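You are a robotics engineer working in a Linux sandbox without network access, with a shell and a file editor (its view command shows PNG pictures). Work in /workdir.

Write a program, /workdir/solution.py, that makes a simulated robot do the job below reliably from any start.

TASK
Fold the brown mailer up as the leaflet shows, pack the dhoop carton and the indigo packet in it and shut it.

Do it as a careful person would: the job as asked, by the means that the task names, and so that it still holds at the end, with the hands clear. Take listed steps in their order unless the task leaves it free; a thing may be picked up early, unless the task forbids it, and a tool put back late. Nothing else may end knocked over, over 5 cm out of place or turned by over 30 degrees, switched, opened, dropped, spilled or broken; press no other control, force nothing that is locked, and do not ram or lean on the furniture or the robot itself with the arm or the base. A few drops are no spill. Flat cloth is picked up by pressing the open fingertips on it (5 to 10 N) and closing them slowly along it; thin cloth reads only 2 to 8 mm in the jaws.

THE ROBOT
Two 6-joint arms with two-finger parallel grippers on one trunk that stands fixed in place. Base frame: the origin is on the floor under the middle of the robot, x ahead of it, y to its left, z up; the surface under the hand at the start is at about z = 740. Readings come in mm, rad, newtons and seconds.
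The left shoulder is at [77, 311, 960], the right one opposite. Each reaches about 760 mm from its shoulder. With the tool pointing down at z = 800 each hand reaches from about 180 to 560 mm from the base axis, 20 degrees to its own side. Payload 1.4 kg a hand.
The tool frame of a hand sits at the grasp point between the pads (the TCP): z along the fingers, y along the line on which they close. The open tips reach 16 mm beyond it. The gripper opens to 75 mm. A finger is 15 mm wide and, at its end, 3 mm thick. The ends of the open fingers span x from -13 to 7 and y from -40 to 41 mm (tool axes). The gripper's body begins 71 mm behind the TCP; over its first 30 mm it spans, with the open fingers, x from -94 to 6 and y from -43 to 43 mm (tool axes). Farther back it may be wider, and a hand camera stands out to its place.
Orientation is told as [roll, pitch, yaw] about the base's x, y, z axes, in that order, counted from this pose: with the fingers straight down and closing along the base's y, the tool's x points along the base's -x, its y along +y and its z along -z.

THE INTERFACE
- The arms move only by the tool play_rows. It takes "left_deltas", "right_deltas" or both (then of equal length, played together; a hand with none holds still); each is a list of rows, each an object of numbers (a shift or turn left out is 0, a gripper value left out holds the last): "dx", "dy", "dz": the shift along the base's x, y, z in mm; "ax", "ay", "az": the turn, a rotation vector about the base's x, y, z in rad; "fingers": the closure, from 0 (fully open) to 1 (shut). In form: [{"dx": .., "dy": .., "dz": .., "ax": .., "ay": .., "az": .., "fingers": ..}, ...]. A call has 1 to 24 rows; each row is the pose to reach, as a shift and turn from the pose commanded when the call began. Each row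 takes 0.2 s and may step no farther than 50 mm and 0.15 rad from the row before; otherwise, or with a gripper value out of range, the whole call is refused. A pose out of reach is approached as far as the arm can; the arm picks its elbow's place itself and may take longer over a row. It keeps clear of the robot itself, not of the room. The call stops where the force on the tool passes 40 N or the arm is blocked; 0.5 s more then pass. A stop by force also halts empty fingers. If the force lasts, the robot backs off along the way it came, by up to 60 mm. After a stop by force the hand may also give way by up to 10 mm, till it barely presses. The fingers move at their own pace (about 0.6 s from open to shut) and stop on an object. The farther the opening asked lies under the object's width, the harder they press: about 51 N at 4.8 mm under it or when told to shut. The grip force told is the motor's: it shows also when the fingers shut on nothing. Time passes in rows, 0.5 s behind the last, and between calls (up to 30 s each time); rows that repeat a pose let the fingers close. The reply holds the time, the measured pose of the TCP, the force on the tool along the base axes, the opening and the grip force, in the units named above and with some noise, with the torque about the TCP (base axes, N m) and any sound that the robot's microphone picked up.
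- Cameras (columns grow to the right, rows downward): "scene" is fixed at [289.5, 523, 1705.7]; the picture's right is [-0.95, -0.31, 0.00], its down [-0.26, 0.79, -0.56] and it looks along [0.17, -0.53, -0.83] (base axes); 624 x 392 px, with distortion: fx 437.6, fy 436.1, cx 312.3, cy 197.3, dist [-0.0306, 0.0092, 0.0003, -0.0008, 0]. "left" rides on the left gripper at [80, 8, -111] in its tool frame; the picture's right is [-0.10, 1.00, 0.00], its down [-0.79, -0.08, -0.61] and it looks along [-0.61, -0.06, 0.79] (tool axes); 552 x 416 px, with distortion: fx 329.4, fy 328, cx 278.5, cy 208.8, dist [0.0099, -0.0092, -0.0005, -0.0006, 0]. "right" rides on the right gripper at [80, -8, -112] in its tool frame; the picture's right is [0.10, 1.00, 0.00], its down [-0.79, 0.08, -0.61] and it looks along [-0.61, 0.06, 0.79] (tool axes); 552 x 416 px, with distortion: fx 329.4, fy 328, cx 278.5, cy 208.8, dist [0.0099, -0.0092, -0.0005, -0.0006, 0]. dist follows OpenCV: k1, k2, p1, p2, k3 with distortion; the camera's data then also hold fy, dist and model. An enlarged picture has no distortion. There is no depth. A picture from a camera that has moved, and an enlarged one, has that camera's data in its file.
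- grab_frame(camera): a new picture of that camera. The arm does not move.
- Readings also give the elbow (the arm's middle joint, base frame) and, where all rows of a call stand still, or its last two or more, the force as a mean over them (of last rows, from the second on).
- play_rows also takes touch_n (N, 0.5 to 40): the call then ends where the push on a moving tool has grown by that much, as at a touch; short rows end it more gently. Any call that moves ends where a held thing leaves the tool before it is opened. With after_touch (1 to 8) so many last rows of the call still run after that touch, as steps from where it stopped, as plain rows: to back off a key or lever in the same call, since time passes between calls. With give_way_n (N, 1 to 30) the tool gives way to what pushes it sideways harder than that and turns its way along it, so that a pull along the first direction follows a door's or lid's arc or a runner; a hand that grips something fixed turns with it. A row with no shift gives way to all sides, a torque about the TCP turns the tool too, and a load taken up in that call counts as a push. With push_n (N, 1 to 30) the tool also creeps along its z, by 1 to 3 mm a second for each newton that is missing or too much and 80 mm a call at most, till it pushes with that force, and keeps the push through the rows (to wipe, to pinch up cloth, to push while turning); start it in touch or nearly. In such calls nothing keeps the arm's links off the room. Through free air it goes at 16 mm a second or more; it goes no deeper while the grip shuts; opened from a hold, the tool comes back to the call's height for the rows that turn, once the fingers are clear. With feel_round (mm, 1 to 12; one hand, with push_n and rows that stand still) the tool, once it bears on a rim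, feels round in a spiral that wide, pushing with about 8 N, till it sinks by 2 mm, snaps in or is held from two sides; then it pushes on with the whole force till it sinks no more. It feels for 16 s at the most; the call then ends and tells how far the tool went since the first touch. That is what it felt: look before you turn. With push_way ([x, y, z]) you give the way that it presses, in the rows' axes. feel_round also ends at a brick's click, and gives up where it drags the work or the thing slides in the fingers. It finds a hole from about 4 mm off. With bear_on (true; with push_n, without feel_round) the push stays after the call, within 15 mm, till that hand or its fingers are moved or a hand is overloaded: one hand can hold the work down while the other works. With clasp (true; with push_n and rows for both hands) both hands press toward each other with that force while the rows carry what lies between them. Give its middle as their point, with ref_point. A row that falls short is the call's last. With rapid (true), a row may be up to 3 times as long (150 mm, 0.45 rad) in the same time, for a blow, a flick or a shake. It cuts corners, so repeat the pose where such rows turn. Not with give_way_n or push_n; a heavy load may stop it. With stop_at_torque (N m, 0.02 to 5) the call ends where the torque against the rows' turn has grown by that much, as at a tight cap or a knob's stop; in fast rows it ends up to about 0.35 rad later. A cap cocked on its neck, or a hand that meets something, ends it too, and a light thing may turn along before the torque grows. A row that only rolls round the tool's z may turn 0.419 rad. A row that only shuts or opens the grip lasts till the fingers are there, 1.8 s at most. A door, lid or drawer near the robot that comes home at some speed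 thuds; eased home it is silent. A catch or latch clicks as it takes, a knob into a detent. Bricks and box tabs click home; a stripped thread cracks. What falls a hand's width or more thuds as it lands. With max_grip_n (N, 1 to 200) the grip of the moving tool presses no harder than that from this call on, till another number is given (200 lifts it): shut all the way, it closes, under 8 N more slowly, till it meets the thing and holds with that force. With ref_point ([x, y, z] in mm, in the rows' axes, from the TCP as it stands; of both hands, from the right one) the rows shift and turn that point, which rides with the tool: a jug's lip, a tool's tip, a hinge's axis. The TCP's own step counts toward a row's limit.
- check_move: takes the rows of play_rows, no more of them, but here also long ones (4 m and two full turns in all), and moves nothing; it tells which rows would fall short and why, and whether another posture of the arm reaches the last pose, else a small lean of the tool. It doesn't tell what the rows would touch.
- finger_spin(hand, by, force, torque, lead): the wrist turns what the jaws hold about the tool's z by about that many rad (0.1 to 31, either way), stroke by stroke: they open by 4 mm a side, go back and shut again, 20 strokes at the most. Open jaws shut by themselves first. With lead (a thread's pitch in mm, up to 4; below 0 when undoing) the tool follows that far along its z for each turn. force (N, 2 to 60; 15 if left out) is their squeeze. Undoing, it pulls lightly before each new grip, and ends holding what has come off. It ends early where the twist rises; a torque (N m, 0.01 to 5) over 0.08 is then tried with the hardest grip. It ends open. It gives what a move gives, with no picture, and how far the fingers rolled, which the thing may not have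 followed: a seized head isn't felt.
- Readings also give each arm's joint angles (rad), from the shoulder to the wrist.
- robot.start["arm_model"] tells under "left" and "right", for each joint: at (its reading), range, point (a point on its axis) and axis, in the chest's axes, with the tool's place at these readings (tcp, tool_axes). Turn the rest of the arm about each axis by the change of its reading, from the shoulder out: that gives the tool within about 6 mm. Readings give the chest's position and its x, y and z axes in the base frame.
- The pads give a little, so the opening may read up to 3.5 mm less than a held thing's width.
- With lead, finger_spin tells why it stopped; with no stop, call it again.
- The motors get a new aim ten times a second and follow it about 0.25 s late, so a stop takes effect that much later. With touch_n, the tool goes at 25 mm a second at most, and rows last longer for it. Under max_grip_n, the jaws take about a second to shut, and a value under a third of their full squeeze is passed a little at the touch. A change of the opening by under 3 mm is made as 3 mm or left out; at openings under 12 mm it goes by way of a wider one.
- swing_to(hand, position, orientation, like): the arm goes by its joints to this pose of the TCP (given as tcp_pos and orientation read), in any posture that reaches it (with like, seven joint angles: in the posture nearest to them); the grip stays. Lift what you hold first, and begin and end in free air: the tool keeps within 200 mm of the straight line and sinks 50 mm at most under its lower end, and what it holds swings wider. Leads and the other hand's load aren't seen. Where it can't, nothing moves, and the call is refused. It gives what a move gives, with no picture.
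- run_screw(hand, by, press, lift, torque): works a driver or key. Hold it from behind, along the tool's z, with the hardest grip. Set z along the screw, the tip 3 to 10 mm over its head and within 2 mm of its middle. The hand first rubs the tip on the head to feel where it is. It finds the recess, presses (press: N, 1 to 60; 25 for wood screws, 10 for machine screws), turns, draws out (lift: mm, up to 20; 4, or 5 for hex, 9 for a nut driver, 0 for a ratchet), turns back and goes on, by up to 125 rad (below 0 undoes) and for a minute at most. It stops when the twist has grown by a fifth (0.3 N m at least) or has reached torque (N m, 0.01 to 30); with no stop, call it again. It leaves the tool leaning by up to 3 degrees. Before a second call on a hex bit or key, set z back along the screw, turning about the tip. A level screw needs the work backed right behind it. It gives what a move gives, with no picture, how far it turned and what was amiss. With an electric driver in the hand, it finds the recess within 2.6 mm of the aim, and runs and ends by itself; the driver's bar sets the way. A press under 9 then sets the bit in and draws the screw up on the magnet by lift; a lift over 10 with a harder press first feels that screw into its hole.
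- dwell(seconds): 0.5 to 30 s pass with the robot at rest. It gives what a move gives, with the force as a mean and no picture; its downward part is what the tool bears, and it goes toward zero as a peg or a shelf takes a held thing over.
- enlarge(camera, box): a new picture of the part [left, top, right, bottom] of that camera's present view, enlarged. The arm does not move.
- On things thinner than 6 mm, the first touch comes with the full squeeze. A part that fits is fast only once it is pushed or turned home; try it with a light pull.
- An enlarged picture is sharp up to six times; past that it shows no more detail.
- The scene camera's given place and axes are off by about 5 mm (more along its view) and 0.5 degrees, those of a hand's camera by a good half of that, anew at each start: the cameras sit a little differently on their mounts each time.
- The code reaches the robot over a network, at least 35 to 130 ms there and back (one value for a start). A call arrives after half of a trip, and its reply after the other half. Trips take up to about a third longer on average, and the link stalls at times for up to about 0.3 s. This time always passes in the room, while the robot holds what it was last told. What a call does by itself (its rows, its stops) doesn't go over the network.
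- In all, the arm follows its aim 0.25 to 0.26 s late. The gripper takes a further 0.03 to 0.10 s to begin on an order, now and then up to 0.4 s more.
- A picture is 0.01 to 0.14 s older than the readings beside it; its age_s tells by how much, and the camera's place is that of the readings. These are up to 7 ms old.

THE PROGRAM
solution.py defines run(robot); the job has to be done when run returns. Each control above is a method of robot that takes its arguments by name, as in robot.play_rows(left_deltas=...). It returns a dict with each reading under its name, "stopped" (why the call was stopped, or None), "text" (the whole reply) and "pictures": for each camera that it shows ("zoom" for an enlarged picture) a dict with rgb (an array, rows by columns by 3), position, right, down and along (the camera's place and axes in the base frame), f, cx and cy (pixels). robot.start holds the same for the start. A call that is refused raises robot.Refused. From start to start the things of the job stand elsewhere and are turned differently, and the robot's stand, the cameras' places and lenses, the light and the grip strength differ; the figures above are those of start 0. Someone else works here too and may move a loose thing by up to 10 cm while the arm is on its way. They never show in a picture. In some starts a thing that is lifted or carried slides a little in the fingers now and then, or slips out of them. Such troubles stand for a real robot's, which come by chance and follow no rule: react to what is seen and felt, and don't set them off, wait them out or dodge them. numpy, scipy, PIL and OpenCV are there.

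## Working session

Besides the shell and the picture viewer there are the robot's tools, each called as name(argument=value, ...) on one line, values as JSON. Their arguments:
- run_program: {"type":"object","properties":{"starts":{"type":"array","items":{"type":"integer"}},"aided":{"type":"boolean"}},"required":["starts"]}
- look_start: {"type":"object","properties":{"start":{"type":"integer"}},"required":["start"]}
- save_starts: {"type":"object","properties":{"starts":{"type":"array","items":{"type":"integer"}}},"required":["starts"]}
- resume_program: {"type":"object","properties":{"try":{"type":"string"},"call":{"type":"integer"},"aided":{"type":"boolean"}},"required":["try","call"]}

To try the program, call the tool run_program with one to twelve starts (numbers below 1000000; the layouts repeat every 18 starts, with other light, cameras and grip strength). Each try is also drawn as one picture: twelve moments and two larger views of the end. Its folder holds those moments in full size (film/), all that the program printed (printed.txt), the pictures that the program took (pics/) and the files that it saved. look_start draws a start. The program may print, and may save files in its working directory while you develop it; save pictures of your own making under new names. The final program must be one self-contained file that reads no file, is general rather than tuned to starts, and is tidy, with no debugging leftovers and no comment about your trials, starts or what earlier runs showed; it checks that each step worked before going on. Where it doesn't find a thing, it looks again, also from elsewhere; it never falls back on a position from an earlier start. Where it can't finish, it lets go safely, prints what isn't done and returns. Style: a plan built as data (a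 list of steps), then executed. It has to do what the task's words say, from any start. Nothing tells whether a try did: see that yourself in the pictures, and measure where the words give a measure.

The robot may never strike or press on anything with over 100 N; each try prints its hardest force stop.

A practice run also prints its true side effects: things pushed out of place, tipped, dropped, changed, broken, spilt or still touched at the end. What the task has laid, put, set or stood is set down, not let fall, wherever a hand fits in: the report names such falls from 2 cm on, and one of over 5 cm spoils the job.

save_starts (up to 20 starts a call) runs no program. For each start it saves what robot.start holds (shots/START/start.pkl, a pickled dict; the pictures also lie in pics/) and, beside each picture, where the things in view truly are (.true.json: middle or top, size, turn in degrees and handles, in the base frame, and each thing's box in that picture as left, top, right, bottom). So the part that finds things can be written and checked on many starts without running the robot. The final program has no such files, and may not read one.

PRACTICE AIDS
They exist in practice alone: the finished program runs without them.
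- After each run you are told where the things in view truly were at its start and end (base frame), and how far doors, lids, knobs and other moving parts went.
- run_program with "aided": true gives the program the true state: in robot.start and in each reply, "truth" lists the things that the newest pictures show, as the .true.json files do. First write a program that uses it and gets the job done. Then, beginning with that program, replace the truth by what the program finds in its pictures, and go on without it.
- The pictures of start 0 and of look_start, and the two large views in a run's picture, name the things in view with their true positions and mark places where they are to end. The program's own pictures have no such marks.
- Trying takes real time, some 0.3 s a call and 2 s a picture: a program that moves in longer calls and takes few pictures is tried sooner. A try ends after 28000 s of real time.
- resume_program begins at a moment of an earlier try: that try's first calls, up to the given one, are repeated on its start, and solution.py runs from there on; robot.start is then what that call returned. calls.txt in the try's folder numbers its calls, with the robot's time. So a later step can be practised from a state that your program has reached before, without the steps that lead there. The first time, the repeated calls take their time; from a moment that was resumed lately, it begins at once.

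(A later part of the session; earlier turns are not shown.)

```bash
cd /workdir && cat src/a_geometry.py src/b_arms.py
```

```text
"""Fold the brown mailer, pack the dhoop carton and the indigo packet in it, and shut it.

The hand cameras are first calibrated on the flat blank. From then on a hinged model of the mailer is
fitted to their pictures between the moves, and every move is laid out on that model. Card springs back
by about two fifths, so each crease is folded well past its final angle and held there for a while.

Lengths are in mm, forces in N and angles in degrees (joint angles in rad).
"""
import re
from contextlib import suppress
from copy import copy
from dataclasses import dataclass, replace
from functools import cached_property, partial
from itertools import combinations_with_replacement, product
from typing import Callable

import cv2
import numpy as np
from scipy.optimize import least_squares
from scipy.spatial.transform import Rotation

TABLE = 740.0
SIDES = {'left': 1, 'right': -1}
OTHER = {'left': 'right', 'right': 'left'}


class Trouble(Exception):
    """Something did not go as it should; the step is begun anew."""


# ---------------------------------------------------------------------------------------------------
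# Vectors and poses
# ---------------------------------------------------------------------------------------------------

def vec(*values):
    return np.array(values, float)


X, Y, Z = np.eye(3)


def sin(degrees):
    return np.sin(np.radians(degrees))


def cos(degrees):
    return np.cos(np.radians(degrees))


def rotation(vector):
    return cv2.Rodrigues(np.array(vector, float))[0]


def rotation_vector(turn):
    return Rotation.from_matrix(turn).as_rotvec()


def about(axis, degrees):
    return rotation(np.radians(degrees) * np.asarray(axis, float))


def pose(turn=np.eye(3), point=(0, 0, 0)):
    matrix = np.eye(4)
    matrix[:3, :3], matrix[:3, 3] = turn, point
    return matrix


def swing(turn, centre):
    """The pose that turns things about `centre`."""
    return pose(turn, centre - turn @ centre)


def apply(matrix, points):
    return np.asarray(points, float) @ matrix[:3, :3].T + matrix[:3, 3]


def difference(target, source):
    """Shift and rotation vector, in base axes, that take one pose to another."""
    return np.r_[target[:3, 3] - source[:3, 3], rotation_vector(target[:3, :3] @ source[:3, :3].T)]


def nudged(source, twist):
    return pose(rotation(twist[3:]) @ source[:3, :3], source[:3, 3] + twist[:3])


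def corners(*spans):
    return np.array(list(product(*spans)), float)


# ---------------------------------------------------------------------------------------------------
# The mailer. Its own axes start at the middle of its floor: u toward the lid, v to the left.
# ---------------------------------------------------------------------------------------------------

HALF_CARD = 1.5
FLOOR_U, LID_U, FLAP_U = 56.4, 121.5, 230.8
EAR_V, WING_V, OUTER_V, TOP_V, INNER_V, END_V = 90.0, 82.2, 93.3, 158.4, 165.1, 226.5


@dataclass
class Panel:
    parent: str
    crease: tuple
    outward: tuple
    outline: list


def blank_panels():
    def whole(half):
        return half + [(u, -v) for u, v in reversed(half) if v]

    panels = {
        'floor': Panel('', (0, 0), (0, 0), whole([(-FLOOR_U, OUTER_V), (FLOOR_U, OUTER_V)])),
        'front': Panel('floor', (-FLOOR_U, 0), (-1, 0), whole(
            [(-111, 0), (-113, 6), (-117, 9.5), (-121.4, 10.5), (-121.4, EAR_V), (-FLOOR_U, EAR_V)])),
        'back': Panel('floor', (FLOOR_U, 0), (1, 0), whole([(FLOOR_U, EAR_V), (LID_U, EAR_V)])),
        'lid': Panel('back', (LID_U, 0), (1, 0), whole([(LID_U, WING_V), (FLAP_U, WING_V)])),
        'flap': Panel('lid', (FLAP_U, 0), (1, 0), whole(
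            [(FLAP_U, 77), (266, 77), (274.5, 75.3), (281.5, 70.6), (286.3, 63.5), (288, 55)])),
    }
    ear = [(119.4, EAR_V), (117.5, 117), (103.5, 141.5), (63, 141.5), (59.3, 137.5), (59.3, EAR_V)]
    wing = [(123.5, WING_V), (125, 91), (129, 101), (135.5, 110), (144, 118.5), (155, 127.5),
            (169.5, 137.5), (203.5, 137.5), (222.8, WING_V)]
    for side, sign in SIDES.items():
        for name, parent, outline in (
                ('front_ear', 'front', [(-u, v) for u, v in ear]),
                ('back_ear', 'back', ear),
                ('wing', 'lid', wing),
                ('outer', 'floor', [(-57.5, OUTER_V), (-57.5, TOP_V), (57.5, TOP_V), (57.5, OUTER_V)]),
                ('top', f'{side}_outer', [(-53.3, TOP_V), (-53.1, INNER_V), (53.1, INNER_V), (53.3, TOP_V)]),
                ('inner', f'{side}_top', [(-53.1, INNER_V), (-50.5, END_V), (50.5, END_V), (53.1, INNER_V)])):
            panels[f'{side}_{name}'] = Panel(parent, (0, sign * outline[0][1]), (0, sign),
                                             [(u, sign * v) for u, v in outline])
    return panels


PANELS = blank_panels()
INDEX = {name: index for index, name in enumerate(PANELS)}
CREASES = list(PANELS)[1:]
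PLACE = ['x', 'y', 'z', 'yaw', 'pitch', 'roll']


class Shape(dict):
    """Where the mailer lies and how far each panel is folded up from its parent.

    A pitch above 0 lifts the front about the back crease, one below 0 the back about the front crease.
    """

    @classmethod
    def flat(cls, **place):
        return cls(dict.fromkeys(PLACE + CREASES, 0.0), **place)

    def but(self, side=None, **changes):
        """A changed copy; with `side`, plain names like `inner` mean that side's panel."""
        return Shape(self, **{name if name in self else f'{side}_{name}': value
                              for name, value in changes.items()})

    @cached_property
    def ground(self):
        """The mailer's level frame on the table."""
        return pose(about(Z, self['yaw']), (self['x'], self['y'], TABLE))

    @cached_property
    def frames(self):
        """For each panel, the pose that takes points of the flat blank to the base frame."""
        pivot = vec(FLOOR_U * np.sign(self['pitch']), 0, HALF_CARD)
        frames = [self.ground @ pose(about(X, self['roll']), self['z'] * Z) @ swing(about(Y, self['pitch']), pivot)]
        for name in CREASES:
            panel = PANELS[name]
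            turn = about((panel.outward[1], -panel.outward[0], 0), self[name])
            frames.append(frames[INDEX[panel.parent]] @ swing(turn, vec(*panel.crease, HALF_CARD)))
        return np.array(frames)

    def frame(self, panel):
        return self.frames[INDEX[panel]]

    def axes(self, panel):
        return self.frame(panel)[:3, :3]

    def point(self, panel, u, v, height=HALF_CARD):
        return apply(self.frame(panel), (u, v, height))

    def outline(self):
        return np.array([self.point(name, u, v) for name, panel in PANELS.items() for u, v in panel.outline])


# ---------------------------------------------------------------------------------------------------
# The arms
# ---------------------------------------------------------------------------------------------------

DOWN = np.diag([-1.0, 1.0, -1.0])
WIDEST = 75.0
TIP = 16.0
LINK_RADIUS = 36.0
PALM, CAMERA, GAZE = vec(6, 0, -63.5), vec(80, 0, -111), vec(-0.44, 0, 0.9)      # in the tool frame
JOINTS = [0, 1, 3, 4, 5, 6]
JOINT_STIFFNESS = vec(70, 80, 80, 11, 9, 5)          # N m per rad
SHELF_FRONT, SHELF_TOP = 164.0, 862.0                # the plate that the shoulders stand on
FINGER_SECTIONS = [(TIP, -6, 2), (0, -21, 6), (-20, -39, 14), (-40, -60, 25), (-56, -94, 30)]  # z, least x, depth


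def hand_turn(side, lean=0, ahead=0, spin=0):
    """Fingers down, then spun, leant to the hand's own side, and pointed ahead."""
    sign = SIDES[side]
    return about(Y, -ahead) @ about(X, -sign * lean) @ about(Z, sign * spin) @ DOWN


def pointing(along, across):
    """The tool's turn with its z along one direction and its x toward another."""
    z = vec(*along) / np.linalg.norm(along)
    x = vec(*across) - z * (z @ across)
    x /= np.linalg.norm(x)
    return np.column_stack([x, np.cross(z, x), z])


def lookout(side, target, distance=340, lean=30, ahead=-10, spin=0):
    """The aim from which a hand's camera sees `target` well clear of the open fingers."""
    return Aim(target, hand_turn(side, lean, ahead, spin), WIDEST, contact=CAMERA + distance * GAZE)


def hand_parts(opening):
    """Corner points of the fingers' pieces, the palm, the motor and the camera, in the tool frame."""
    gap = opening / 2
    sections = [corners((x, 6), (gap, gap + depth), (z,)) for z, x, depth in FINGER_SECTIONS]
    fingers = [np.vstack(pair) * (1, sign, 1) for pair in zip(sections, sections[1:]) for sign in (1, -1)]
    return fingers + [corners((-94, 6), (-45, 45), (-88, -58)), corners((-94, 6), (-gap - 30, gap + 30), (-68, -56)),
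                      corners((-76, -13), (-31, 31), (-200, -88)), corners((-13, 93), (-20, 20), (-130, -106))]


@dataclass
class Aim:
    """A hand's goal: its `contact` point (tool frame) at `point`, pushing there with `force`."""
    point: np.ndarray
    turn: np.ndarray
    opening: float = None
    force: tuple = (0, 0, 0)
    contact: tuple = (0, 0, 0)

    @property
    def pose(self):
        return pose(self.turn, self.point - self.turn @ self.contact)

    def shifted(self, shift):
        return replace(self, point=self.point + shift)

    def backed(self, distance):
        return self.shifted(-distance * self.turn[:, 2])

    def pushing(self, force, at):
        """The same pose, with a force that acts at the point `at`."""
        return replace(self, point=at, force=force, contact=apply(np.linalg.inv(self.pose), at))


class Arm:
    """Kinematics of one arm. A posture is the true joint angles: the readings plus `offsets`."""

    def __init__(self, side, start):
        model = start['arm_model'][side]
        chest = pose(np.array(start['chest axes']).T, start['chest position'])
        self.home = np.array(model['at'])[JOINTS]
        self.low, self.high = np.array(model['range'])[JOINTS].T
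        self.points = apply(chest, model['point'])[JOINTS]
        self.axes = np.array(model['axis'])[JOINTS] @ chest[:3, :3].T
        self.axes /= np.linalg.norm(self.axes, axis=1, keepdims=True)
        self.tool = chest @ pose(Rotation.from_matrix(np.array(model['tool_axes']).T).as_matrix(), model['tcp'])
        self.offsets = np.zeros(6)

    def chain(self, posture):
        """The tool's pose, and a point and the direction of each joint's axis."""
        moved, points, axes = np.eye(4), [], []
        for point, axis, angle in zip(self.points, self.axes, posture - self.home):
            points.append(apply(moved, point))
            axes.append(moved[:3, :3] @ axis)
            moved = moved @ swing(rotation(axis * angle), point)
        return moved @ self.tool, np.array(points), np.array(axes)

    def forward(self, posture):
        return self.chain(posture)[0]

    def jacobian(self, posture, point):
        _, points, axes = self.chain(posture)
        return np.vstack([np.cross(axes, point - points).T, axes.T])

    def inverse(self, target, posture):
        """The posture nearest to `target` that is found from a given one, and what it misses by."""
        weights = vec(1, 1, 1, 200, 200, 200)
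        for _ in range(60):
            reached = self.forward(posture)
            error = difference(target, reached) * weights
            if np.abs(error).max() < 0.02:
                break
            slope = self.jacobian(posture, reached[:3, 3]) * weights[:, None]
            step = np.linalg.solve(slope.T @ slope + 25 * np.eye(6), slope.T @ error)
            posture = np.clip(posture + step * min(1, 0.4 / np.abs(step).max()), self.low, self.high)
        return posture, np.linalg.norm(error)

    def posture_for(self, aim):
        x, y, _ = aim.pose[:3, 3] - self.points[0]
        for roll in (0, -1.5, 1.5):
            posture, miss = self.inverse(aim.pose, vec(np.arctan2(y, x), 0.5, 1.5, 1, 1.57, roll))
            if miss < 1:
                break
        return posture, miss

    def forearm(self, posture):
        """Points along the middle of the links from the elbow to the wrist."""
        tool, joints, _ = self.chain(posture)
        wrist = apply(tool, (-45, 0, -166))
        return np.array([joints[2], joints[3], wrist + 1.5 * (joints[4] - wrist), wrist])

    def room(self, aim):
        """How easily an aim is taken: the least of its margins to the joints' ends and to the shelf."""
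        posture, miss = self.posture_for(aim)
        if miss > 1:
            return -miss - 30
        outmost = np.vstack([apply(aim.pose, np.vstack(hand_parts(WIDEST))), self.forearm(posture) - LINK_RADIUS])
        return min(np.degrees(np.minimum(posture - self.low, self.high - posture)).min(),
                   np.maximum(outmost[:, 0] - SHELF_FRONT, outmost[:, 2] - SHELF_TOP).min() / 2)

    def easiest(self, choices, aims):
        """The first choice whose aims are all easy to take, or else the least hard one."""
        rooms = []
        for choice in choices:
            rooms.append(min(map(self.room, aims(choice))))
            if rooms[-1] > 7:
                break
        return choices[np.argmax(rooms)]

    def command(self, posture, aim):
        """The pose to ask for: the soft joints must be aimed beyond the posture to give the force."""
        torques = self.jacobian(posture, aim.point)[:3].T @ aim.force / 1000
        return self.forward(posture + torques / JOINT_STIFFNESS - self.offsets)


class Hands:
    """Plays aims on the robot and keeps its last readings."""

    def __init__(self, robot):
        self.robot = robot
        self.arms = {side: Arm(side, robot.start) for side in SIDES}
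        self.readings = robot.start
        self.commanded = {side: arm.tool for side, arm in self.arms.items()}
        self.unsure = set()
        self.clicks = 0

    def read_pose(self, side):
        turn = Rotation.from_euler('xyz', self.readings[f'{side}_orientation']).as_matrix() @ DOWN
        return pose(turn, self.readings[f'{side}_tcp_pos'])

    def joints(self, side):
        return np.array(self.readings[f'{side}_joint angles'])[JOINTS]

    def posture(self, side):
        arm = self.arms[side]
        return arm.inverse(self.read_pose(side), self.joints(side))[0] + arm.offsets

    def tool(self, side):
        """Where the tool truly is."""
        return self.arms[side].forward(self.posture(side))

    def here(self, side, opening=None):
        tool = self.tool(side)
        return Aim(tool[:3, 3], tool[:3, :3], opening)

    def opening(self, side):
        return self.readings[f'{side}_width']

    def parts(self, side):
        """Corner points of the pieces of a hand and of its forearm, in the base frame."""
        tool = self.tool(side)
        ends = self.arms[side].forearm(self.posture(side))[:, None] + LINK_RADIUS * corners(*[(-1, 1)] * 3)
        return ([apply(tool, part) for part in hand_parts(self.opening(side))]
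                + [np.vstack(pair) for pair in zip(ends, ends[1:])])

    def wait(self, seconds):
        self.take(self.robot.dwell(seconds=seconds))

    def take(self, reply):
        self.readings = reply
        self.clicks += sum(line.count('click') for line in reply['text'].splitlines() if line.startswith('heard'))
        return reply

    def set_jaws(self, sides, opening, grip=200, rest=1):
        self.play({side: [(self.commanded[side], opening)] for side in sides}, 1, rest, max_grip_n=grip)

    def release(self, side, opening):
        """Takes the push off a hand, so that it doesn't jump, and opens it."""
        self.move({side: [self.here(side)]}, step=10)
        self.set_jaws([side], opening, rest=2)

    def pinch(self, sides, least=1.0, most=4.5, grip=200):
        """Shuts the jaws and makes sure that something of the right thickness is between them."""
        self.set_jaws(sides, 0, grip, rest=1 if grip > 50 else 8)
        self.check_grip(sides, least, most)

    def pinch_lightly(self, side):
        """Thin card is first met with the full squeeze, which doesn't always ease off again."""
        for _ in range(5):
            self.set_jaws([side], 0, grip=4, rest=14)
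            self.check_grip([side])
            if self.readings[f'{side}_grip_force'] < 10:
                break
            self.set_jaws([side], 14, rest=2)

    def check_grip(self, sides, least=1.0, most=4.5):
        for side in sides:
            if not least < self.opening(side) < most:
                raise Trouble(f'the {side} hand holds {self.opening(side)} mm')

    def move(self, paths, step=40, rest=1, **options):
        """Takes each hand straight from aim to aim, `step` mm a row, and rests at the last."""
        stations = {}
        for side, aims in paths.items():
            arm, posture = self.arms[side], self.posture(side)
            stations[side] = []
            for aim in aims:
                source = arm.forward(posture)
                twist = difference(aim.pose, source)
                for share in np.linspace(0, 1, 2 + int(np.linalg.norm(twist[3:]) / 0.3))[1:]:
                    posture, _ = arm.inverse(nudged(source, twist * share), posture)
                stations[side].append((arm.command(posture, aim), aim.opening))
        self.play(stations, step, rest, **options)

    def insist(self, side, aim, axes=(1, 1, 1), within=2):
        """Aims on by what the hand still misses along some axes, to get through a resistance of unknown size."""
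        for _ in range(4):
            miss = difference(aim.pose, self.tool(side)) * (*axes, 0, 0, 0)
            if np.linalg.norm(miss) > within:
                self.play({side: [(nudged(self.commanded[side], miss), None)]}, 4, 2)

    def travel(self, aims, rest=2):
        """Takes each hand to one aim through free air, joint by joint."""
        stations = {}
        for side, aim in aims.items():
            arm = self.arms[side]
            way = np.linspace(self.posture(side), arm.posture_for(aim)[0], 5)[1:]
            stations[side] = [(arm.command(posture, aim), aim.opening) for posture in way]
        self.play(stations, 45, rest)
        for side in self.unsure & set(aims):
            self.unsure.remove(side)
            self.commanded[side] = self.read_pose(side)
            self.play({side: stations[side][-1:]}, 45, rest)

    def play(self, stations, step, rest, **options):
        rows = {side: [(self.commanded[side], None)] for side in stations}
        for goals in zip(*stations.values()):
            twists = [difference(goal, rows[side][-1][0]) for side, (goal, _) in zip(stations, goals)]
            count = 1 + int(max(max(np.linalg.norm(t[:3]) / step, np.linalg.norm(t[3:]) / 0.13) for t in twists))
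            for side, twist, (_, opening) in zip(stations, twists, goals):
                source = rows[side][-1][0]
                rows[side] += [(nudged(source, twist * (k + 1) / count), opening) for k in range(count)]
        rows = {side: path[1:] + path[-1:] * rest for side, path in rows.items()}
        done = self.play_once({side: path[:24] for side, path in rows.items()}, options)
        if all(path[done:] for path in rows.values()):
            self.play({side: path[done:] for side, path in rows.items()}, step, 0, **options)

    def play_once(self, rows, options):
        """Makes one call and keeps track of the commanded poses. Returns the number of rows that are done with."""
        leads = {side: difference(self.commanded[side], self.read_pose(side)) for side in rows}
        deltas = {f'{side}_deltas': [self.row(side, *goal) for goal in path] for side, path in rows.items()}
        reply = self.take(self.robot.play_rows(**deltas, **options))
        if reply['stopped']:
            self.commanded = {side: self.read_pose(side) for side in SIDES}
            self.unsure.clear()
            if 'left the tool' not in reply['stopped']:
                raise Trouble(reply['stopped'])
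            return int(re.search(r'row (\d+)', reply['stopped'])[1]) - 1
        short = re.findall(r'(left|right) hand out of reach.*?row (\d+).*?short by ([\d.]+) mm', reply['text'])
        done = int(short[0][1]) if short else max(map(len, rows.values()))
        self.commanded |= {side: path[done - 1][0] for side, path in rows.items()}
        for side, _, _ in short:
            self.commanded[side] = nudged(self.read_pose(side), leads.get(side, np.zeros(6)))
            self.unsure.add(side)
        for side, _, distance in short:
            if float(distance) > 20:
                raise Trouble(f'the {side} hand could not get to its aim')
        return done

    def row(self, side, goal, opening):
        row = dict(zip(('dx', 'dy', 'dz', 'ax', 'ay', 'az'), difference(goal, self.commanded[side]).tolist()))
        if opening is not None:
            row['fingers'] = float(np.clip(1 - opening / WIDEST, 0, 1))
        return row
```

```bash
cd /workdir && cat src/c_vision.py src/d_calibration.py src/e_items.py
```

```text
# ---------------------------------------------------------------------------------------------------
# Seeing the mailer
# ---------------------------------------------------------------------------------------------------

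BLANK_CORNER, BLANK_CELL = vec(-125, -232), 0.5


def blank_map():
    """The panel at each spot of the flat blank, -1 beside it."""
    labels = np.full((930, 840), -1, np.int16)
    for index, panel in enumerate(PANELS.values()):
        cv2.fillPoly(labels, [np.round((panel.outline - BLANK_CORNER) / BLANK_CELL).astype(np.int32)], index)
    return labels


def blank_edges():
    """Rows of points on the panels' edges: panel, u, v, outward direction, and the crease there or -1."""
    rows = []
    for name, panel in PANELS.items():
        outline = np.array(panel.outline, float)
        middle = outline.mean(axis=0)
        joined = [other for other in CREASES if name in (other, PANELS[other].parent)]
        for a, b in zip(outline, np.roll(outline, -1, axis=0)):
            length = np.linalg.norm(b - a)
            normal = vec(b[1] - a[1], a[0] - b[0]) / length
            normal *= np.sign(normal @ (a - middle))
            on = [INDEX[other] for other in joined
                  if np.abs(([a, b] - vec(*PANELS[other].crease)) @ PANELS[other].outward).max() < 0.1]
            count = int(length / 5)
            for k in range(count):
                rows.append((INDEX[name], *(a + (b - a) * (k + 0.5) / count), *normal, on[0] if on else -1))
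    return np.array(rows)


BLANK_MAP, BLANK_EDGES = blank_map(), blank_edges()


def ramp(values, low, high):
    return np.clip((values - low) / (high - low), 0, 1)


def sample(image, pixels, outside=0):
    flat = pixels.reshape(len(pixels), -1, 2).astype(np.float32)
    return cv2.remap(image, flat, None, cv2.INTER_LINEAR, borderValue=outside).reshape(pixels.shape[:-1])


def camera_pose(picture):
    axes = np.column_stack([picture['right'], picture['down'], picture['along']])
    return pose(Rotation.from_matrix(axes).as_matrix(), picture['position'])


class View:
    """A picture without distortion or colour cast, its camera's pose, and what the robot hides in it."""

    def __init__(self, picture, camera, robot_parts):
        self.camera = camera
        self.focal = vec(picture['f'], picture.get('fy', picture['f']))
        self.centre = vec(picture['cx'], picture['cy'])
        lens = np.vstack([np.column_stack([np.diag(self.focal), self.centre]), Z])
        rgb = cv2.undistort(picture['rgb'], lens, np.array(picture.get('dist', [0.0] * 5)))
        rgb = cv2.GaussianBlur(rgb.astype(np.float32), (0, 0), 0.7)
        self.hidden = self.robot_mask(rgb, robot_parts)
        self.rgb = rgb = rgb / self.colour_cast(rgb)
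        red, green, blue = np.moveaxis(rgb, 2, 0)
        self.light = np.log(red + green + 10)
        self.warmth = red - blue
        saturation = self.warmth / (red + blue + 6)
        hue = (green - blue) / np.maximum(self.warmth, 1)
        self.card = (ramp(saturation, 0.1, 0.2) * ramp(saturation, 0.66, 0.56)
                     * ramp(hue, 0.3, 0.38) * ramp(hue, 0.8, 0.7))
        grid = np.stack(np.meshgrid(np.arange(3, rgb.shape[1], 6), np.arange(3, rgb.shape[0], 6)), -1).reshape(-1, 2)
        grid = grid[self.hidden[grid[:, 1], grid[:, 0]] == 0]
        self.grid = self.rays(grid), self.card[grid[:, 1], grid[:, 0]], self.light[grid[:, 1], grid[:, 0]]

    def robot_mask(self, rgb, parts):
        mask = np.zeros(rgb.shape[:2], np.float32)
        for part in parts:
            pixels, depth = self.project(part)
            if depth.min() > 5:
                cv2.fillConvexPoly(mask, cv2.convexHull(pixels.clip(-5000, 5000).astype(np.int32)), 1)
        near = cv2.dilate(mask, np.ones((31, 31)))
        black = (rgb.max(axis=2) < 70) & (np.ptp(rgb, axis=2) < 12)
        return cv2.dilate(np.maximum(mask, near * black), np.ones((7, 7)))

    def colour_cast(self, rgb):
        """The tint of the grey table."""
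        colours = rgb[::4, ::4][self.hidden[::4, ::4] == 0]
        grey = colours[(np.ptp(colours, axis=1) < 0.3 * colours.max(axis=1)) & (colours[:, 0] < 1.12 * colours[:, 2])
                       & (colours.min(axis=1) > 50) & (colours.max(axis=1) < 235)]
        if len(grey) < 200:
            return np.ones(3, np.float32)
        return np.median(grey / grey.mean(axis=1, keepdims=True), axis=0)

    def project(self, points):
        local = (points - self.camera[:3, 3]) @ self.camera[:3, :3]
        return local[:, :2] / np.maximum(local[:, 2:], 1) * self.focal + self.centre, local[:, 2]

    def rays(self, pixels):
        return np.column_stack([(pixels - self.centre) / self.focal, np.ones(len(pixels))])

    def on_level(self, pixels, height):
        rays = self.rays(pixels) @ self.camera[:3, :3].T
        return self.camera[:3, 3] + rays * (height - self.camera[2, 3]) / np.minimum(rays[:, 2:], -0.01)

    def panels_hit(self, shape, rays):
        """The nearest panel along each ray, or -1."""
        seen_from = np.linalg.inv(shape.frames) @ self.camera
        eyes, ways = seen_from[:, :3, 3:], seen_from[:, :3, :3] @ rays.T
        faces = np.where(eyes[:, 2] > HALF_CARD, 2 * HALF_CARD, 0)
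        depth = (faces - eyes[:, 2]) / np.where(np.abs(ways[:, 2]) < 1e-6, 1e-6, ways[:, 2])
        u, v = (((eyes[:, k] + depth * ways[:, k] - BLANK_CORNER[k]) / BLANK_CELL + 0.5)
                .clip(0, BLANK_MAP.shape[1 - k] - 1).astype(int) for k in (0, 1))
        depth[(BLANK_MAP[v, u] != np.arange(len(PANELS))[:, None]) | (depth < 0)] = np.inf
        return np.where(np.isfinite(depth.min(axis=0)), depth.argmin(axis=0), -1)

    def shades(self, shape):
        """The panel under each grid point, and the mean brightness of each panel."""
        rays, card, light = self.grid
        panels = self.panels_hit(shape, rays)
        sums, counts = (np.bincount(panels + 1, values, len(PANELS) + 1)[1:] for values in (card * light, card))
        return panels, np.where(counts > 2, sums / (counts + 1e-6), np.nan)

    def mismatch(self, shape):
        """How many grid points the shape leaves unexplained: card beside it, or no even card on it."""
        _, card, light = self.grid
        panels, shades = self.shades(shape)
        uneven = np.nan_to_num(np.minimum(((light - shades[panels]) / 0.35) ** 2, 1), nan=0.5)
        return np.where(panels < 0, card, 1 - card + 0.6 * card * uneven).sum()


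class Edges:
    """The edges of a shape that should show in a view, and how strongly the picture has one nearby."""

    def __init__(self, view, shape, reach):
        self.view = view
        self.panel, crease = BLANK_EDGES[:, [0, 5]].T.astype(int)
        outward = np.column_stack([BLANK_EDGES[:, 3:5], np.zeros(len(crease))])
        facings = np.sign((np.linalg.inv(shape.frames) @ view.camera[:, 3])[:, 2] - HALF_CARD)
        faces, facing = shape.frames[:, :3, 2] * facings[:, None], facings[self.panel]
        folds = np.array([0] + [shape[name] for name in CREASES] + [0])[crease].clip(-110, 110)
        mitre = facing * HALF_CARD * np.tan(np.radians(folds) / 2)
        self.local = np.column_stack([BLANK_EDGES[:, 1:3], HALF_CARD * (1 + facing)]) - outward * mitre[:, None]

        pixels, depth = view.project(self.points(shape))
        along, out = (view.project(self.points(shape, way))[0] - pixels for way in (np.cross(outward, Z), outward))
        along /= np.linalg.norm(along, axis=1, keepdims=True) + 1e-9
        normal = along[:, ::-1] * (1, -1)
        normal *= np.sign((normal * out).sum(axis=1, keepdims=True))
        inside, outside = (view.panels_hit(shape, view.rays(pixels + k * normal)) for k in (-2.5, 3.5))
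        shades = view.shades(shape)[1]
        contrast = np.nan_to_num(shades[self.panel] - shades[outside])
        contrast[(faces[self.panel] * faces[outside]).sum(axis=1) > 0.88] = 0
        shows = ((depth > 30) & (inside == self.panel) & ((outside < 0) | (np.abs(contrast) > 0.15))
                 & (sample(view.hidden, pixels[:, None] + normal[:, None] * [[-4], [0], [4]], 1).max(axis=1) < 0.1))

        self.panel, self.local = self.panel[shows], self.local[shows]
        self.pixels, self.normal = pixels[shows], normal[shows]
        self.offsets = np.arange(-reach, reach + 0.1, 0.5)
        self.strength = np.zeros((0, len(self.offsets)))
        if shows.any():
            self.strength = self.edge_strength(along[shows], outside[shows] < 0, np.sign(contrast[shows]))

    def points(self, shape, shift=0):
        frames = shape.frames[self.panel]
        return np.einsum('nij,nj->ni', frames[:, :3, :3], self.local + shift) + frames[:, :3, 3]

    def edge_strength(self, along, outline, polarity):
        def profile(image, shift):
            line = self.pixels[:, None] + self.normal[:, None] * (self.offsets + shift)[:, None]
            return sum(sample(image, line + k * along[:, None]) for k in (-1.5, 0, 1.5)) / 3

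        view = self.view
        card_in, card_out = profile(view.card, -3), profile(view.card, 4)
        warmth = (profile(view.warmth, -1) - profile(view.warmth, 1)) / (np.abs(profile(view.warmth, -3)) + 10)
        light = (profile(view.light, -1) - profile(view.light, 1)) * polarity[:, None]
        strength = np.where(outline[:, None], 2 * warmth * (1 - card_out), 4 * light * card_out) * card_in
        clear = 1 - np.maximum(profile(view.hidden, -3), profile(view.hidden, 3))
        return np.tanh(np.maximum(strength, 0)) * clear

    def positions(self, shape):
        """How far along its normal each point has moved in the picture."""
        return ((self.view.project(self.points(shape))[0] - self.pixels) * self.normal).sum(axis=1)

    def match(self, shape, spread):
        """For each point, the way to the likeliest edge in the picture, and that edge's strength."""
        positions = self.positions(shape)
        peaks = (self.strength >= np.roll(self.strength, 1, 1)) & (self.strength > np.roll(self.strength, -1, 1))
        peaks[:, [0, -1]] = False
        score = self.strength * peaks / (1 + ((self.offsets - positions[:, None]) / (2 * spread)) ** 2)
        rows, best = np.arange(len(score)), score.argmax(axis=1).clip(1, len(self.offsets) - 2)
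        before, at, after = (self.strength[rows, best + k] for k in (-1, 0, 1))
        fine = 0.25 * np.clip((before - after) / np.minimum(before - 2 * at + after, -1e-6), -1, 1)
        return self.offsets[best] + fine - positions, at * peaks[rows, best] * (at > 0.15)

    def camera_slopes(self, shape):
        """The points' motion along their normals for a shift and a turn of the camera."""
        points = self.points(shape)
        pixels = self.view.project(points)[0]
        shift = np.column_stack([((self.view.project(points - axis * 0.1)[0] - pixels) * self.normal).sum(axis=1) * 10
                                 for axis in (X, Y, Z)])
        return np.hstack([shift, np.cross(points - self.view.camera[:3, 3], shift)])


def scan_table(views, shape, reach):
    """The shape, shifted by up to `reach` and turned, where it explains the pictures best."""
    shifts = np.arange(-reach, reach + 1, 40)
    trials = (shape.but(x=shape['x'] + x, y=shape['y'] + y, yaw=shape['yaw'] + yaw)
              for x, y, yaw in product(shifts, shifts, range(-40, 41, 20)))
    return min(trials, key=lambda trial: sum(view.mismatch(trial) for view in views))


def search_shape(views, shape, expected, doubts, scales):
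    """Coarse fit: tries steps in each value of the shape for as long as they explain more of the pictures."""
    def cost(trial):
        straying = sum(np.log1p(((trial[name] - expected[name]) / doubt) ** 2) for name, doubt in doubts.items())
        return sum(view.mismatch(trial) for view in views) + 1.5 * straying

    loose = [name for name, doubt in doubts.items() if doubt > 2]
    moves = [{name: 0.5 if name in ('yaw', 'roll') else 1} for name in loose]
    moves += [{PANELS[name].parent: 1, name: -1} for name in loose if name in PANELS and PANELS[name].parent in loose]
    best = cost(shape)
    for scale, move, sign in product(scales, moves, (1, -1)):
        for _ in range(4):
            trial = shape.but(**{name: shape[name] + sign * scale * share for name, share in move.items()})
            if (value := cost(trial)) >= best:
                break
            shape, best = trial, value
    return shape, best


@dataclass
class Fit:
    shape: Shape
    quality: float             # the share of the expected edge points that were found
    seen: np.ndarray           # the number of edge points found on each panel
    information: np.ndarray    # what the pictures alone tell about the values that were fitted


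def fit_edges(views, shape, expected, doubts, camera_doubt):
    """Fine fit of the shape's values named in `doubts`, and of each view's camera pose, to the edges."""
    names, given = list(doubts), [view.camera for view in views]
    prior = np.r_[[doubts[name] for name in names], np.tile(camera_doubt, len(views))] ** -2.0
    for reach, spread in ((16, 6), (10, 3), (6, 1.5), (4, 0.8)):
        all_edges = [Edges(view, shape, reach) for view in views]
        for _ in range(3):
            trials = [shape.but(**{name: shape[name] + 0.01}) for name in names]
            information, pull = np.zeros((len(prior),) * 2), np.zeros(len(prior))
            found = []
            for k, edges in enumerate(all_edges):
                ways, strength = edges.match(shape, spread)
                positions = edges.positions(shape)
                slopes = np.zeros((len(ways), len(prior)))
                for column, trial in enumerate(trials):
                    slopes[:, column] = (edges.positions(trial) - positions) * 100
                slopes[:, len(names) + 6 * k:][:, :6] = edges.camera_slopes(shape)
                weights = strength / (1 + (ways / spread) ** 2) / (2 * spread) ** 2
                information += slopes.T @ (slopes * weights[:, None])
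                pull += slopes.T @ (weights * ways)
                found.append(edges.panel[(strength > 0) & (np.abs(ways) < 2)])
            strayed = np.concatenate([[shape[name] - expected[name] for name in names],
                                      *(difference(view.camera, camera) for view, camera in zip(views, given))])
            step = np.linalg.solve(information + np.diag(prior), pull - prior * strayed)
            shape = shape.but(**{name: shape[name] + change for name, change in zip(names, step)})
            for view, twist in zip(views, step[len(names):].reshape(-1, 6)):
                view.camera = nudged(view.camera, twist)
    seen = np.bincount(np.concatenate(found), minlength=len(PANELS))
    return Fit(shape, seen.sum() / (10 + sum(len(edges.panel) for edges in all_edges)), seen, information)


# ---------------------------------------------------------------------------------------------------
# Calibration of the joints' offsets and the cameras' mounts
# ---------------------------------------------------------------------------------------------------

OPEN_TIPS = vec((5.3, 39.3, TIP), (5.3, -39.3, TIP))
JOINT_PLAY = np.radians([0.06, 0.06, 0.08, 0.15, 0.2, 0.2])


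@dataclass
class Sighting:
    """A picture of the flat blank: its camera's pose relative to the blank, and the joints as read."""
    side: str
    joints: np.ndarray
    view: View
    blank: Shape
    information: np.ndarray


def fingertips_seen(views, mount):
    """The pixels of the two open fingertips, which stand still and dark in all of a hand's views."""
    light = np.percentile([view.rgb.max(axis=2) for view in views], 70, axis=0)
    local = apply(np.linalg.inv(mount), OPEN_TIPS)
    tips = []
    for column, row in np.round(local[:, :2] / local[:, 2:] * views[0].focal + views[0].centre).astype(int) - 22:
        patch = light[row:row + 44, column:column + 44]
        cover = ramp(patch, *np.array([[0.7, 0.3], [0.3, 0.7]]) @ np.percentile(patch, [50, 3]))
        widths = cover.sum(axis=1)
        last_clear = min(42, 43 - np.argmax(widths[::-1] < 2))
        top = np.interp(2, widths[last_clear:last_clear + 2], [last_clear, last_clear + 1])
        middles = cover @ np.arange(44) / np.maximum(widths, 1e-3)
        tips.append((column + np.interp(top + 3, np.arange(44), middles), row + top))
    return np.array(tips)


def solve_calibration(arms, mounts, sightings):
    """Returns offsets and mounts by side, the blank's shape, and how badly each sighting agrees."""
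    views = {side: [each.view for each in sightings if each.side == side] for side in SIDES}
    tips = {side: fingertips_seen(views[side], mounts[side]) for side in SIDES}
    first = sightings[-1].blank
    doubts = np.r_[np.tile(np.r_[np.radians([1.5, 1, 1, 2, 2, 2.5]), 2, 2, 2.5, np.radians([0.3] * 3)], 2), 99, 99, 99]
    whiteners = []
    for each in sightings:
        play = arms[each.side].jacobian(each.joints, each.view.camera[:3, 3]) * JOINT_PLAY
        whiteners.append(np.linalg.cholesky(np.linalg.inv(play @ play.T + np.linalg.inv(each.information))).T)

    def unpack(values):
        offsets = {side: values[12 * k:][:6] for k, side in enumerate(SIDES)}
        moved = {side: nudged(mounts[side], values[12 * k + 6:][:6]) for k, side in enumerate(SIDES)}
        return offsets, moved, first.but(**{name: first[name] + d for name, d in zip(('x', 'y', 'yaw'), values[24:])})

    def errors(values):
        offsets, moved, blank = unpack(values)
        result = []
        for each, whitener in zip(sightings, whiteners):
            camera = arms[each.side].forward(each.joints + offsets[each.side]) @ moved[each.side]
            result += [*whitener @ difference(each.blank.ground @ np.linalg.inv(blank.ground) @ camera, each.view.camera)]
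        for side in SIDES:
            local, view = apply(np.linalg.inv(moved[side]), OPEN_TIPS), views[side][0]
            result += [*(local[:, :2] / local[:, 2:] * view.focal + view.centre - tips[side]).ravel() / 0.6]
        return np.r_[result, values / doubts]

    solution = least_squares(errors, np.zeros(len(doubts)), x_scale=doubts, loss='soft_l1', f_scale=2)
    return *unpack(solution.x), np.linalg.norm(solution.fun[:6 * len(sightings)].reshape(-1, 6), axis=1)


# ---------------------------------------------------------------------------------------------------
# Seeing the things to be packed
# ---------------------------------------------------------------------------------------------------

@dataclass(frozen=True)
class Item:
    name: str
    size: tuple
    side: str          # where to look for it first
    colours: tuple     # of its wrapper, strong and bleached: the least saturation, and the range of hues

    @property
    def widths(self):
        """The least and the greatest opening of jaws that hold it."""
        return self.size[1] - 6, self.size[1] + 4

    def corners(self, place):
        length, width, height = self.size
        return apply(place, corners((-length / 2, length / 2), (-width / 2, width / 2), (0, height)))

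    def footprint(self, place):
        return apply(place, corners(*(np.linspace(-span / 2, span / 2, 7) for span in self.size[:2]), (0,)))


DHOOP = Item('dhoop carton', (95, 45, 18), 'left', ((0.52, (5, 27)), (0.35, (5, 25)), (0.16, (2, 24))))
INDIGO = Item('indigo packet', (70, 50, 22), 'right', ((0.28, (205, 260)), (0.15, (212, 260))))
COMPASS = np.array([(cos(angle), sin(angle)) for angle in range(0, 360, 10)])


def lying(x, y, yaw, level=TABLE):
    return pose(about(Z, yaw), (x, y, level))


def bare_table(view):
    """Where the view shows the plain grey of the table."""
    _, saturation, value = np.moveaxis(cv2.cvtColor(cv2.blur(view.rgb, (3, 3)), cv2.COLOR_RGB2HSV), 2, 0)
    grey = (saturation < 0.2) & (view.hidden == 0)
    return (grey & (value > 0.4 * np.median(value[grey]))).astype(np.float32)


def coloured(view, least, hues):
    hue, saturation, value = np.moveaxis(cv2.cvtColor(view.rgb, cv2.COLOR_RGB2HSV), 2, 0)
    mask = (hue > hues[0]) & (hue < hues[1]) & (saturation > least) & (value > 20) & (view.hidden == 0)
    return cv2.morphologyEx(mask.astype(np.uint8), cv2.MORPH_OPEN, np.ones((3, 3)))


def wrapper_outlines(view, item):
    """Patches of an item's colour. Glare may bleach it, and a label may cut it in two."""
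    for colour in item.colours:
        patches = cv2.findContours(coloured(view, *colour), cv2.RETR_EXTERNAL, cv2.CHAIN_APPROX_NONE)[0]
        patches = sorted((patch[:, 0] for patch in patches if len(patch) > 25), key=len, reverse=True)[:10]
        yield from map(np.vstack, combinations_with_replacement(patches, 2))


def share_inside(view, item, box):
    """How much of an item's wrapper shows through the mailer's open top, as a share of its upper face."""
    rows, columns = np.nonzero(coloured(view, *item.colours[1]))
    u, v, _ = apply(np.linalg.inv(box.ground), view.on_level(np.column_stack([columns, rows]), TABLE + 65)).T
    pixel = view.project(apply(box.ground, [(0, 0, 30)]))[1][0] / view.focal[0]
    return np.sum((np.abs(u) < 50) & (np.abs(v) < 80)) * pixel ** 2 / (item.size[0] * item.size[1])


def find_in_view(view, item, level):
    """The pose of an item that lies flat at the height `level` and shows whole in the view, or None."""
    best, least = None, 1.6
    for pixels in wrapper_outlines(view, item):
        spots = view.on_level(pixels, level + item.size[2] / 2)[:, :2]
        (x, y), sides, angle = cv2.minAreaRect(spots.astype(np.float32))
        if not (0.75 < max(sides) / item.size[0] < 1.6 and 0.75 < min(sides) / item.size[1] < 1.9):
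            continue
        extents = (pixels @ COMPASS.T).max(axis=0)

        def errors(values):
            """The last value is by how many pixels blur has shrunk the coloured patch."""
            model, depth = view.project(item.corners(lying(*values[:3], level)))
            gaps = np.r_[(model @ COMPASS.T).max(axis=0) - extents - values[3], 2 * (values[3] - 2.5)]
            return gaps * depth.mean() / view.focal[0]

        for yaw in (angle, angle + 90):
            fit = least_squares(errors, (x, y, yaw, 3))
            if (error := np.sqrt(np.mean(fit.fun ** 2))) < least:
                best, least = lying(*fit.x[:3], level), error
    return best
```

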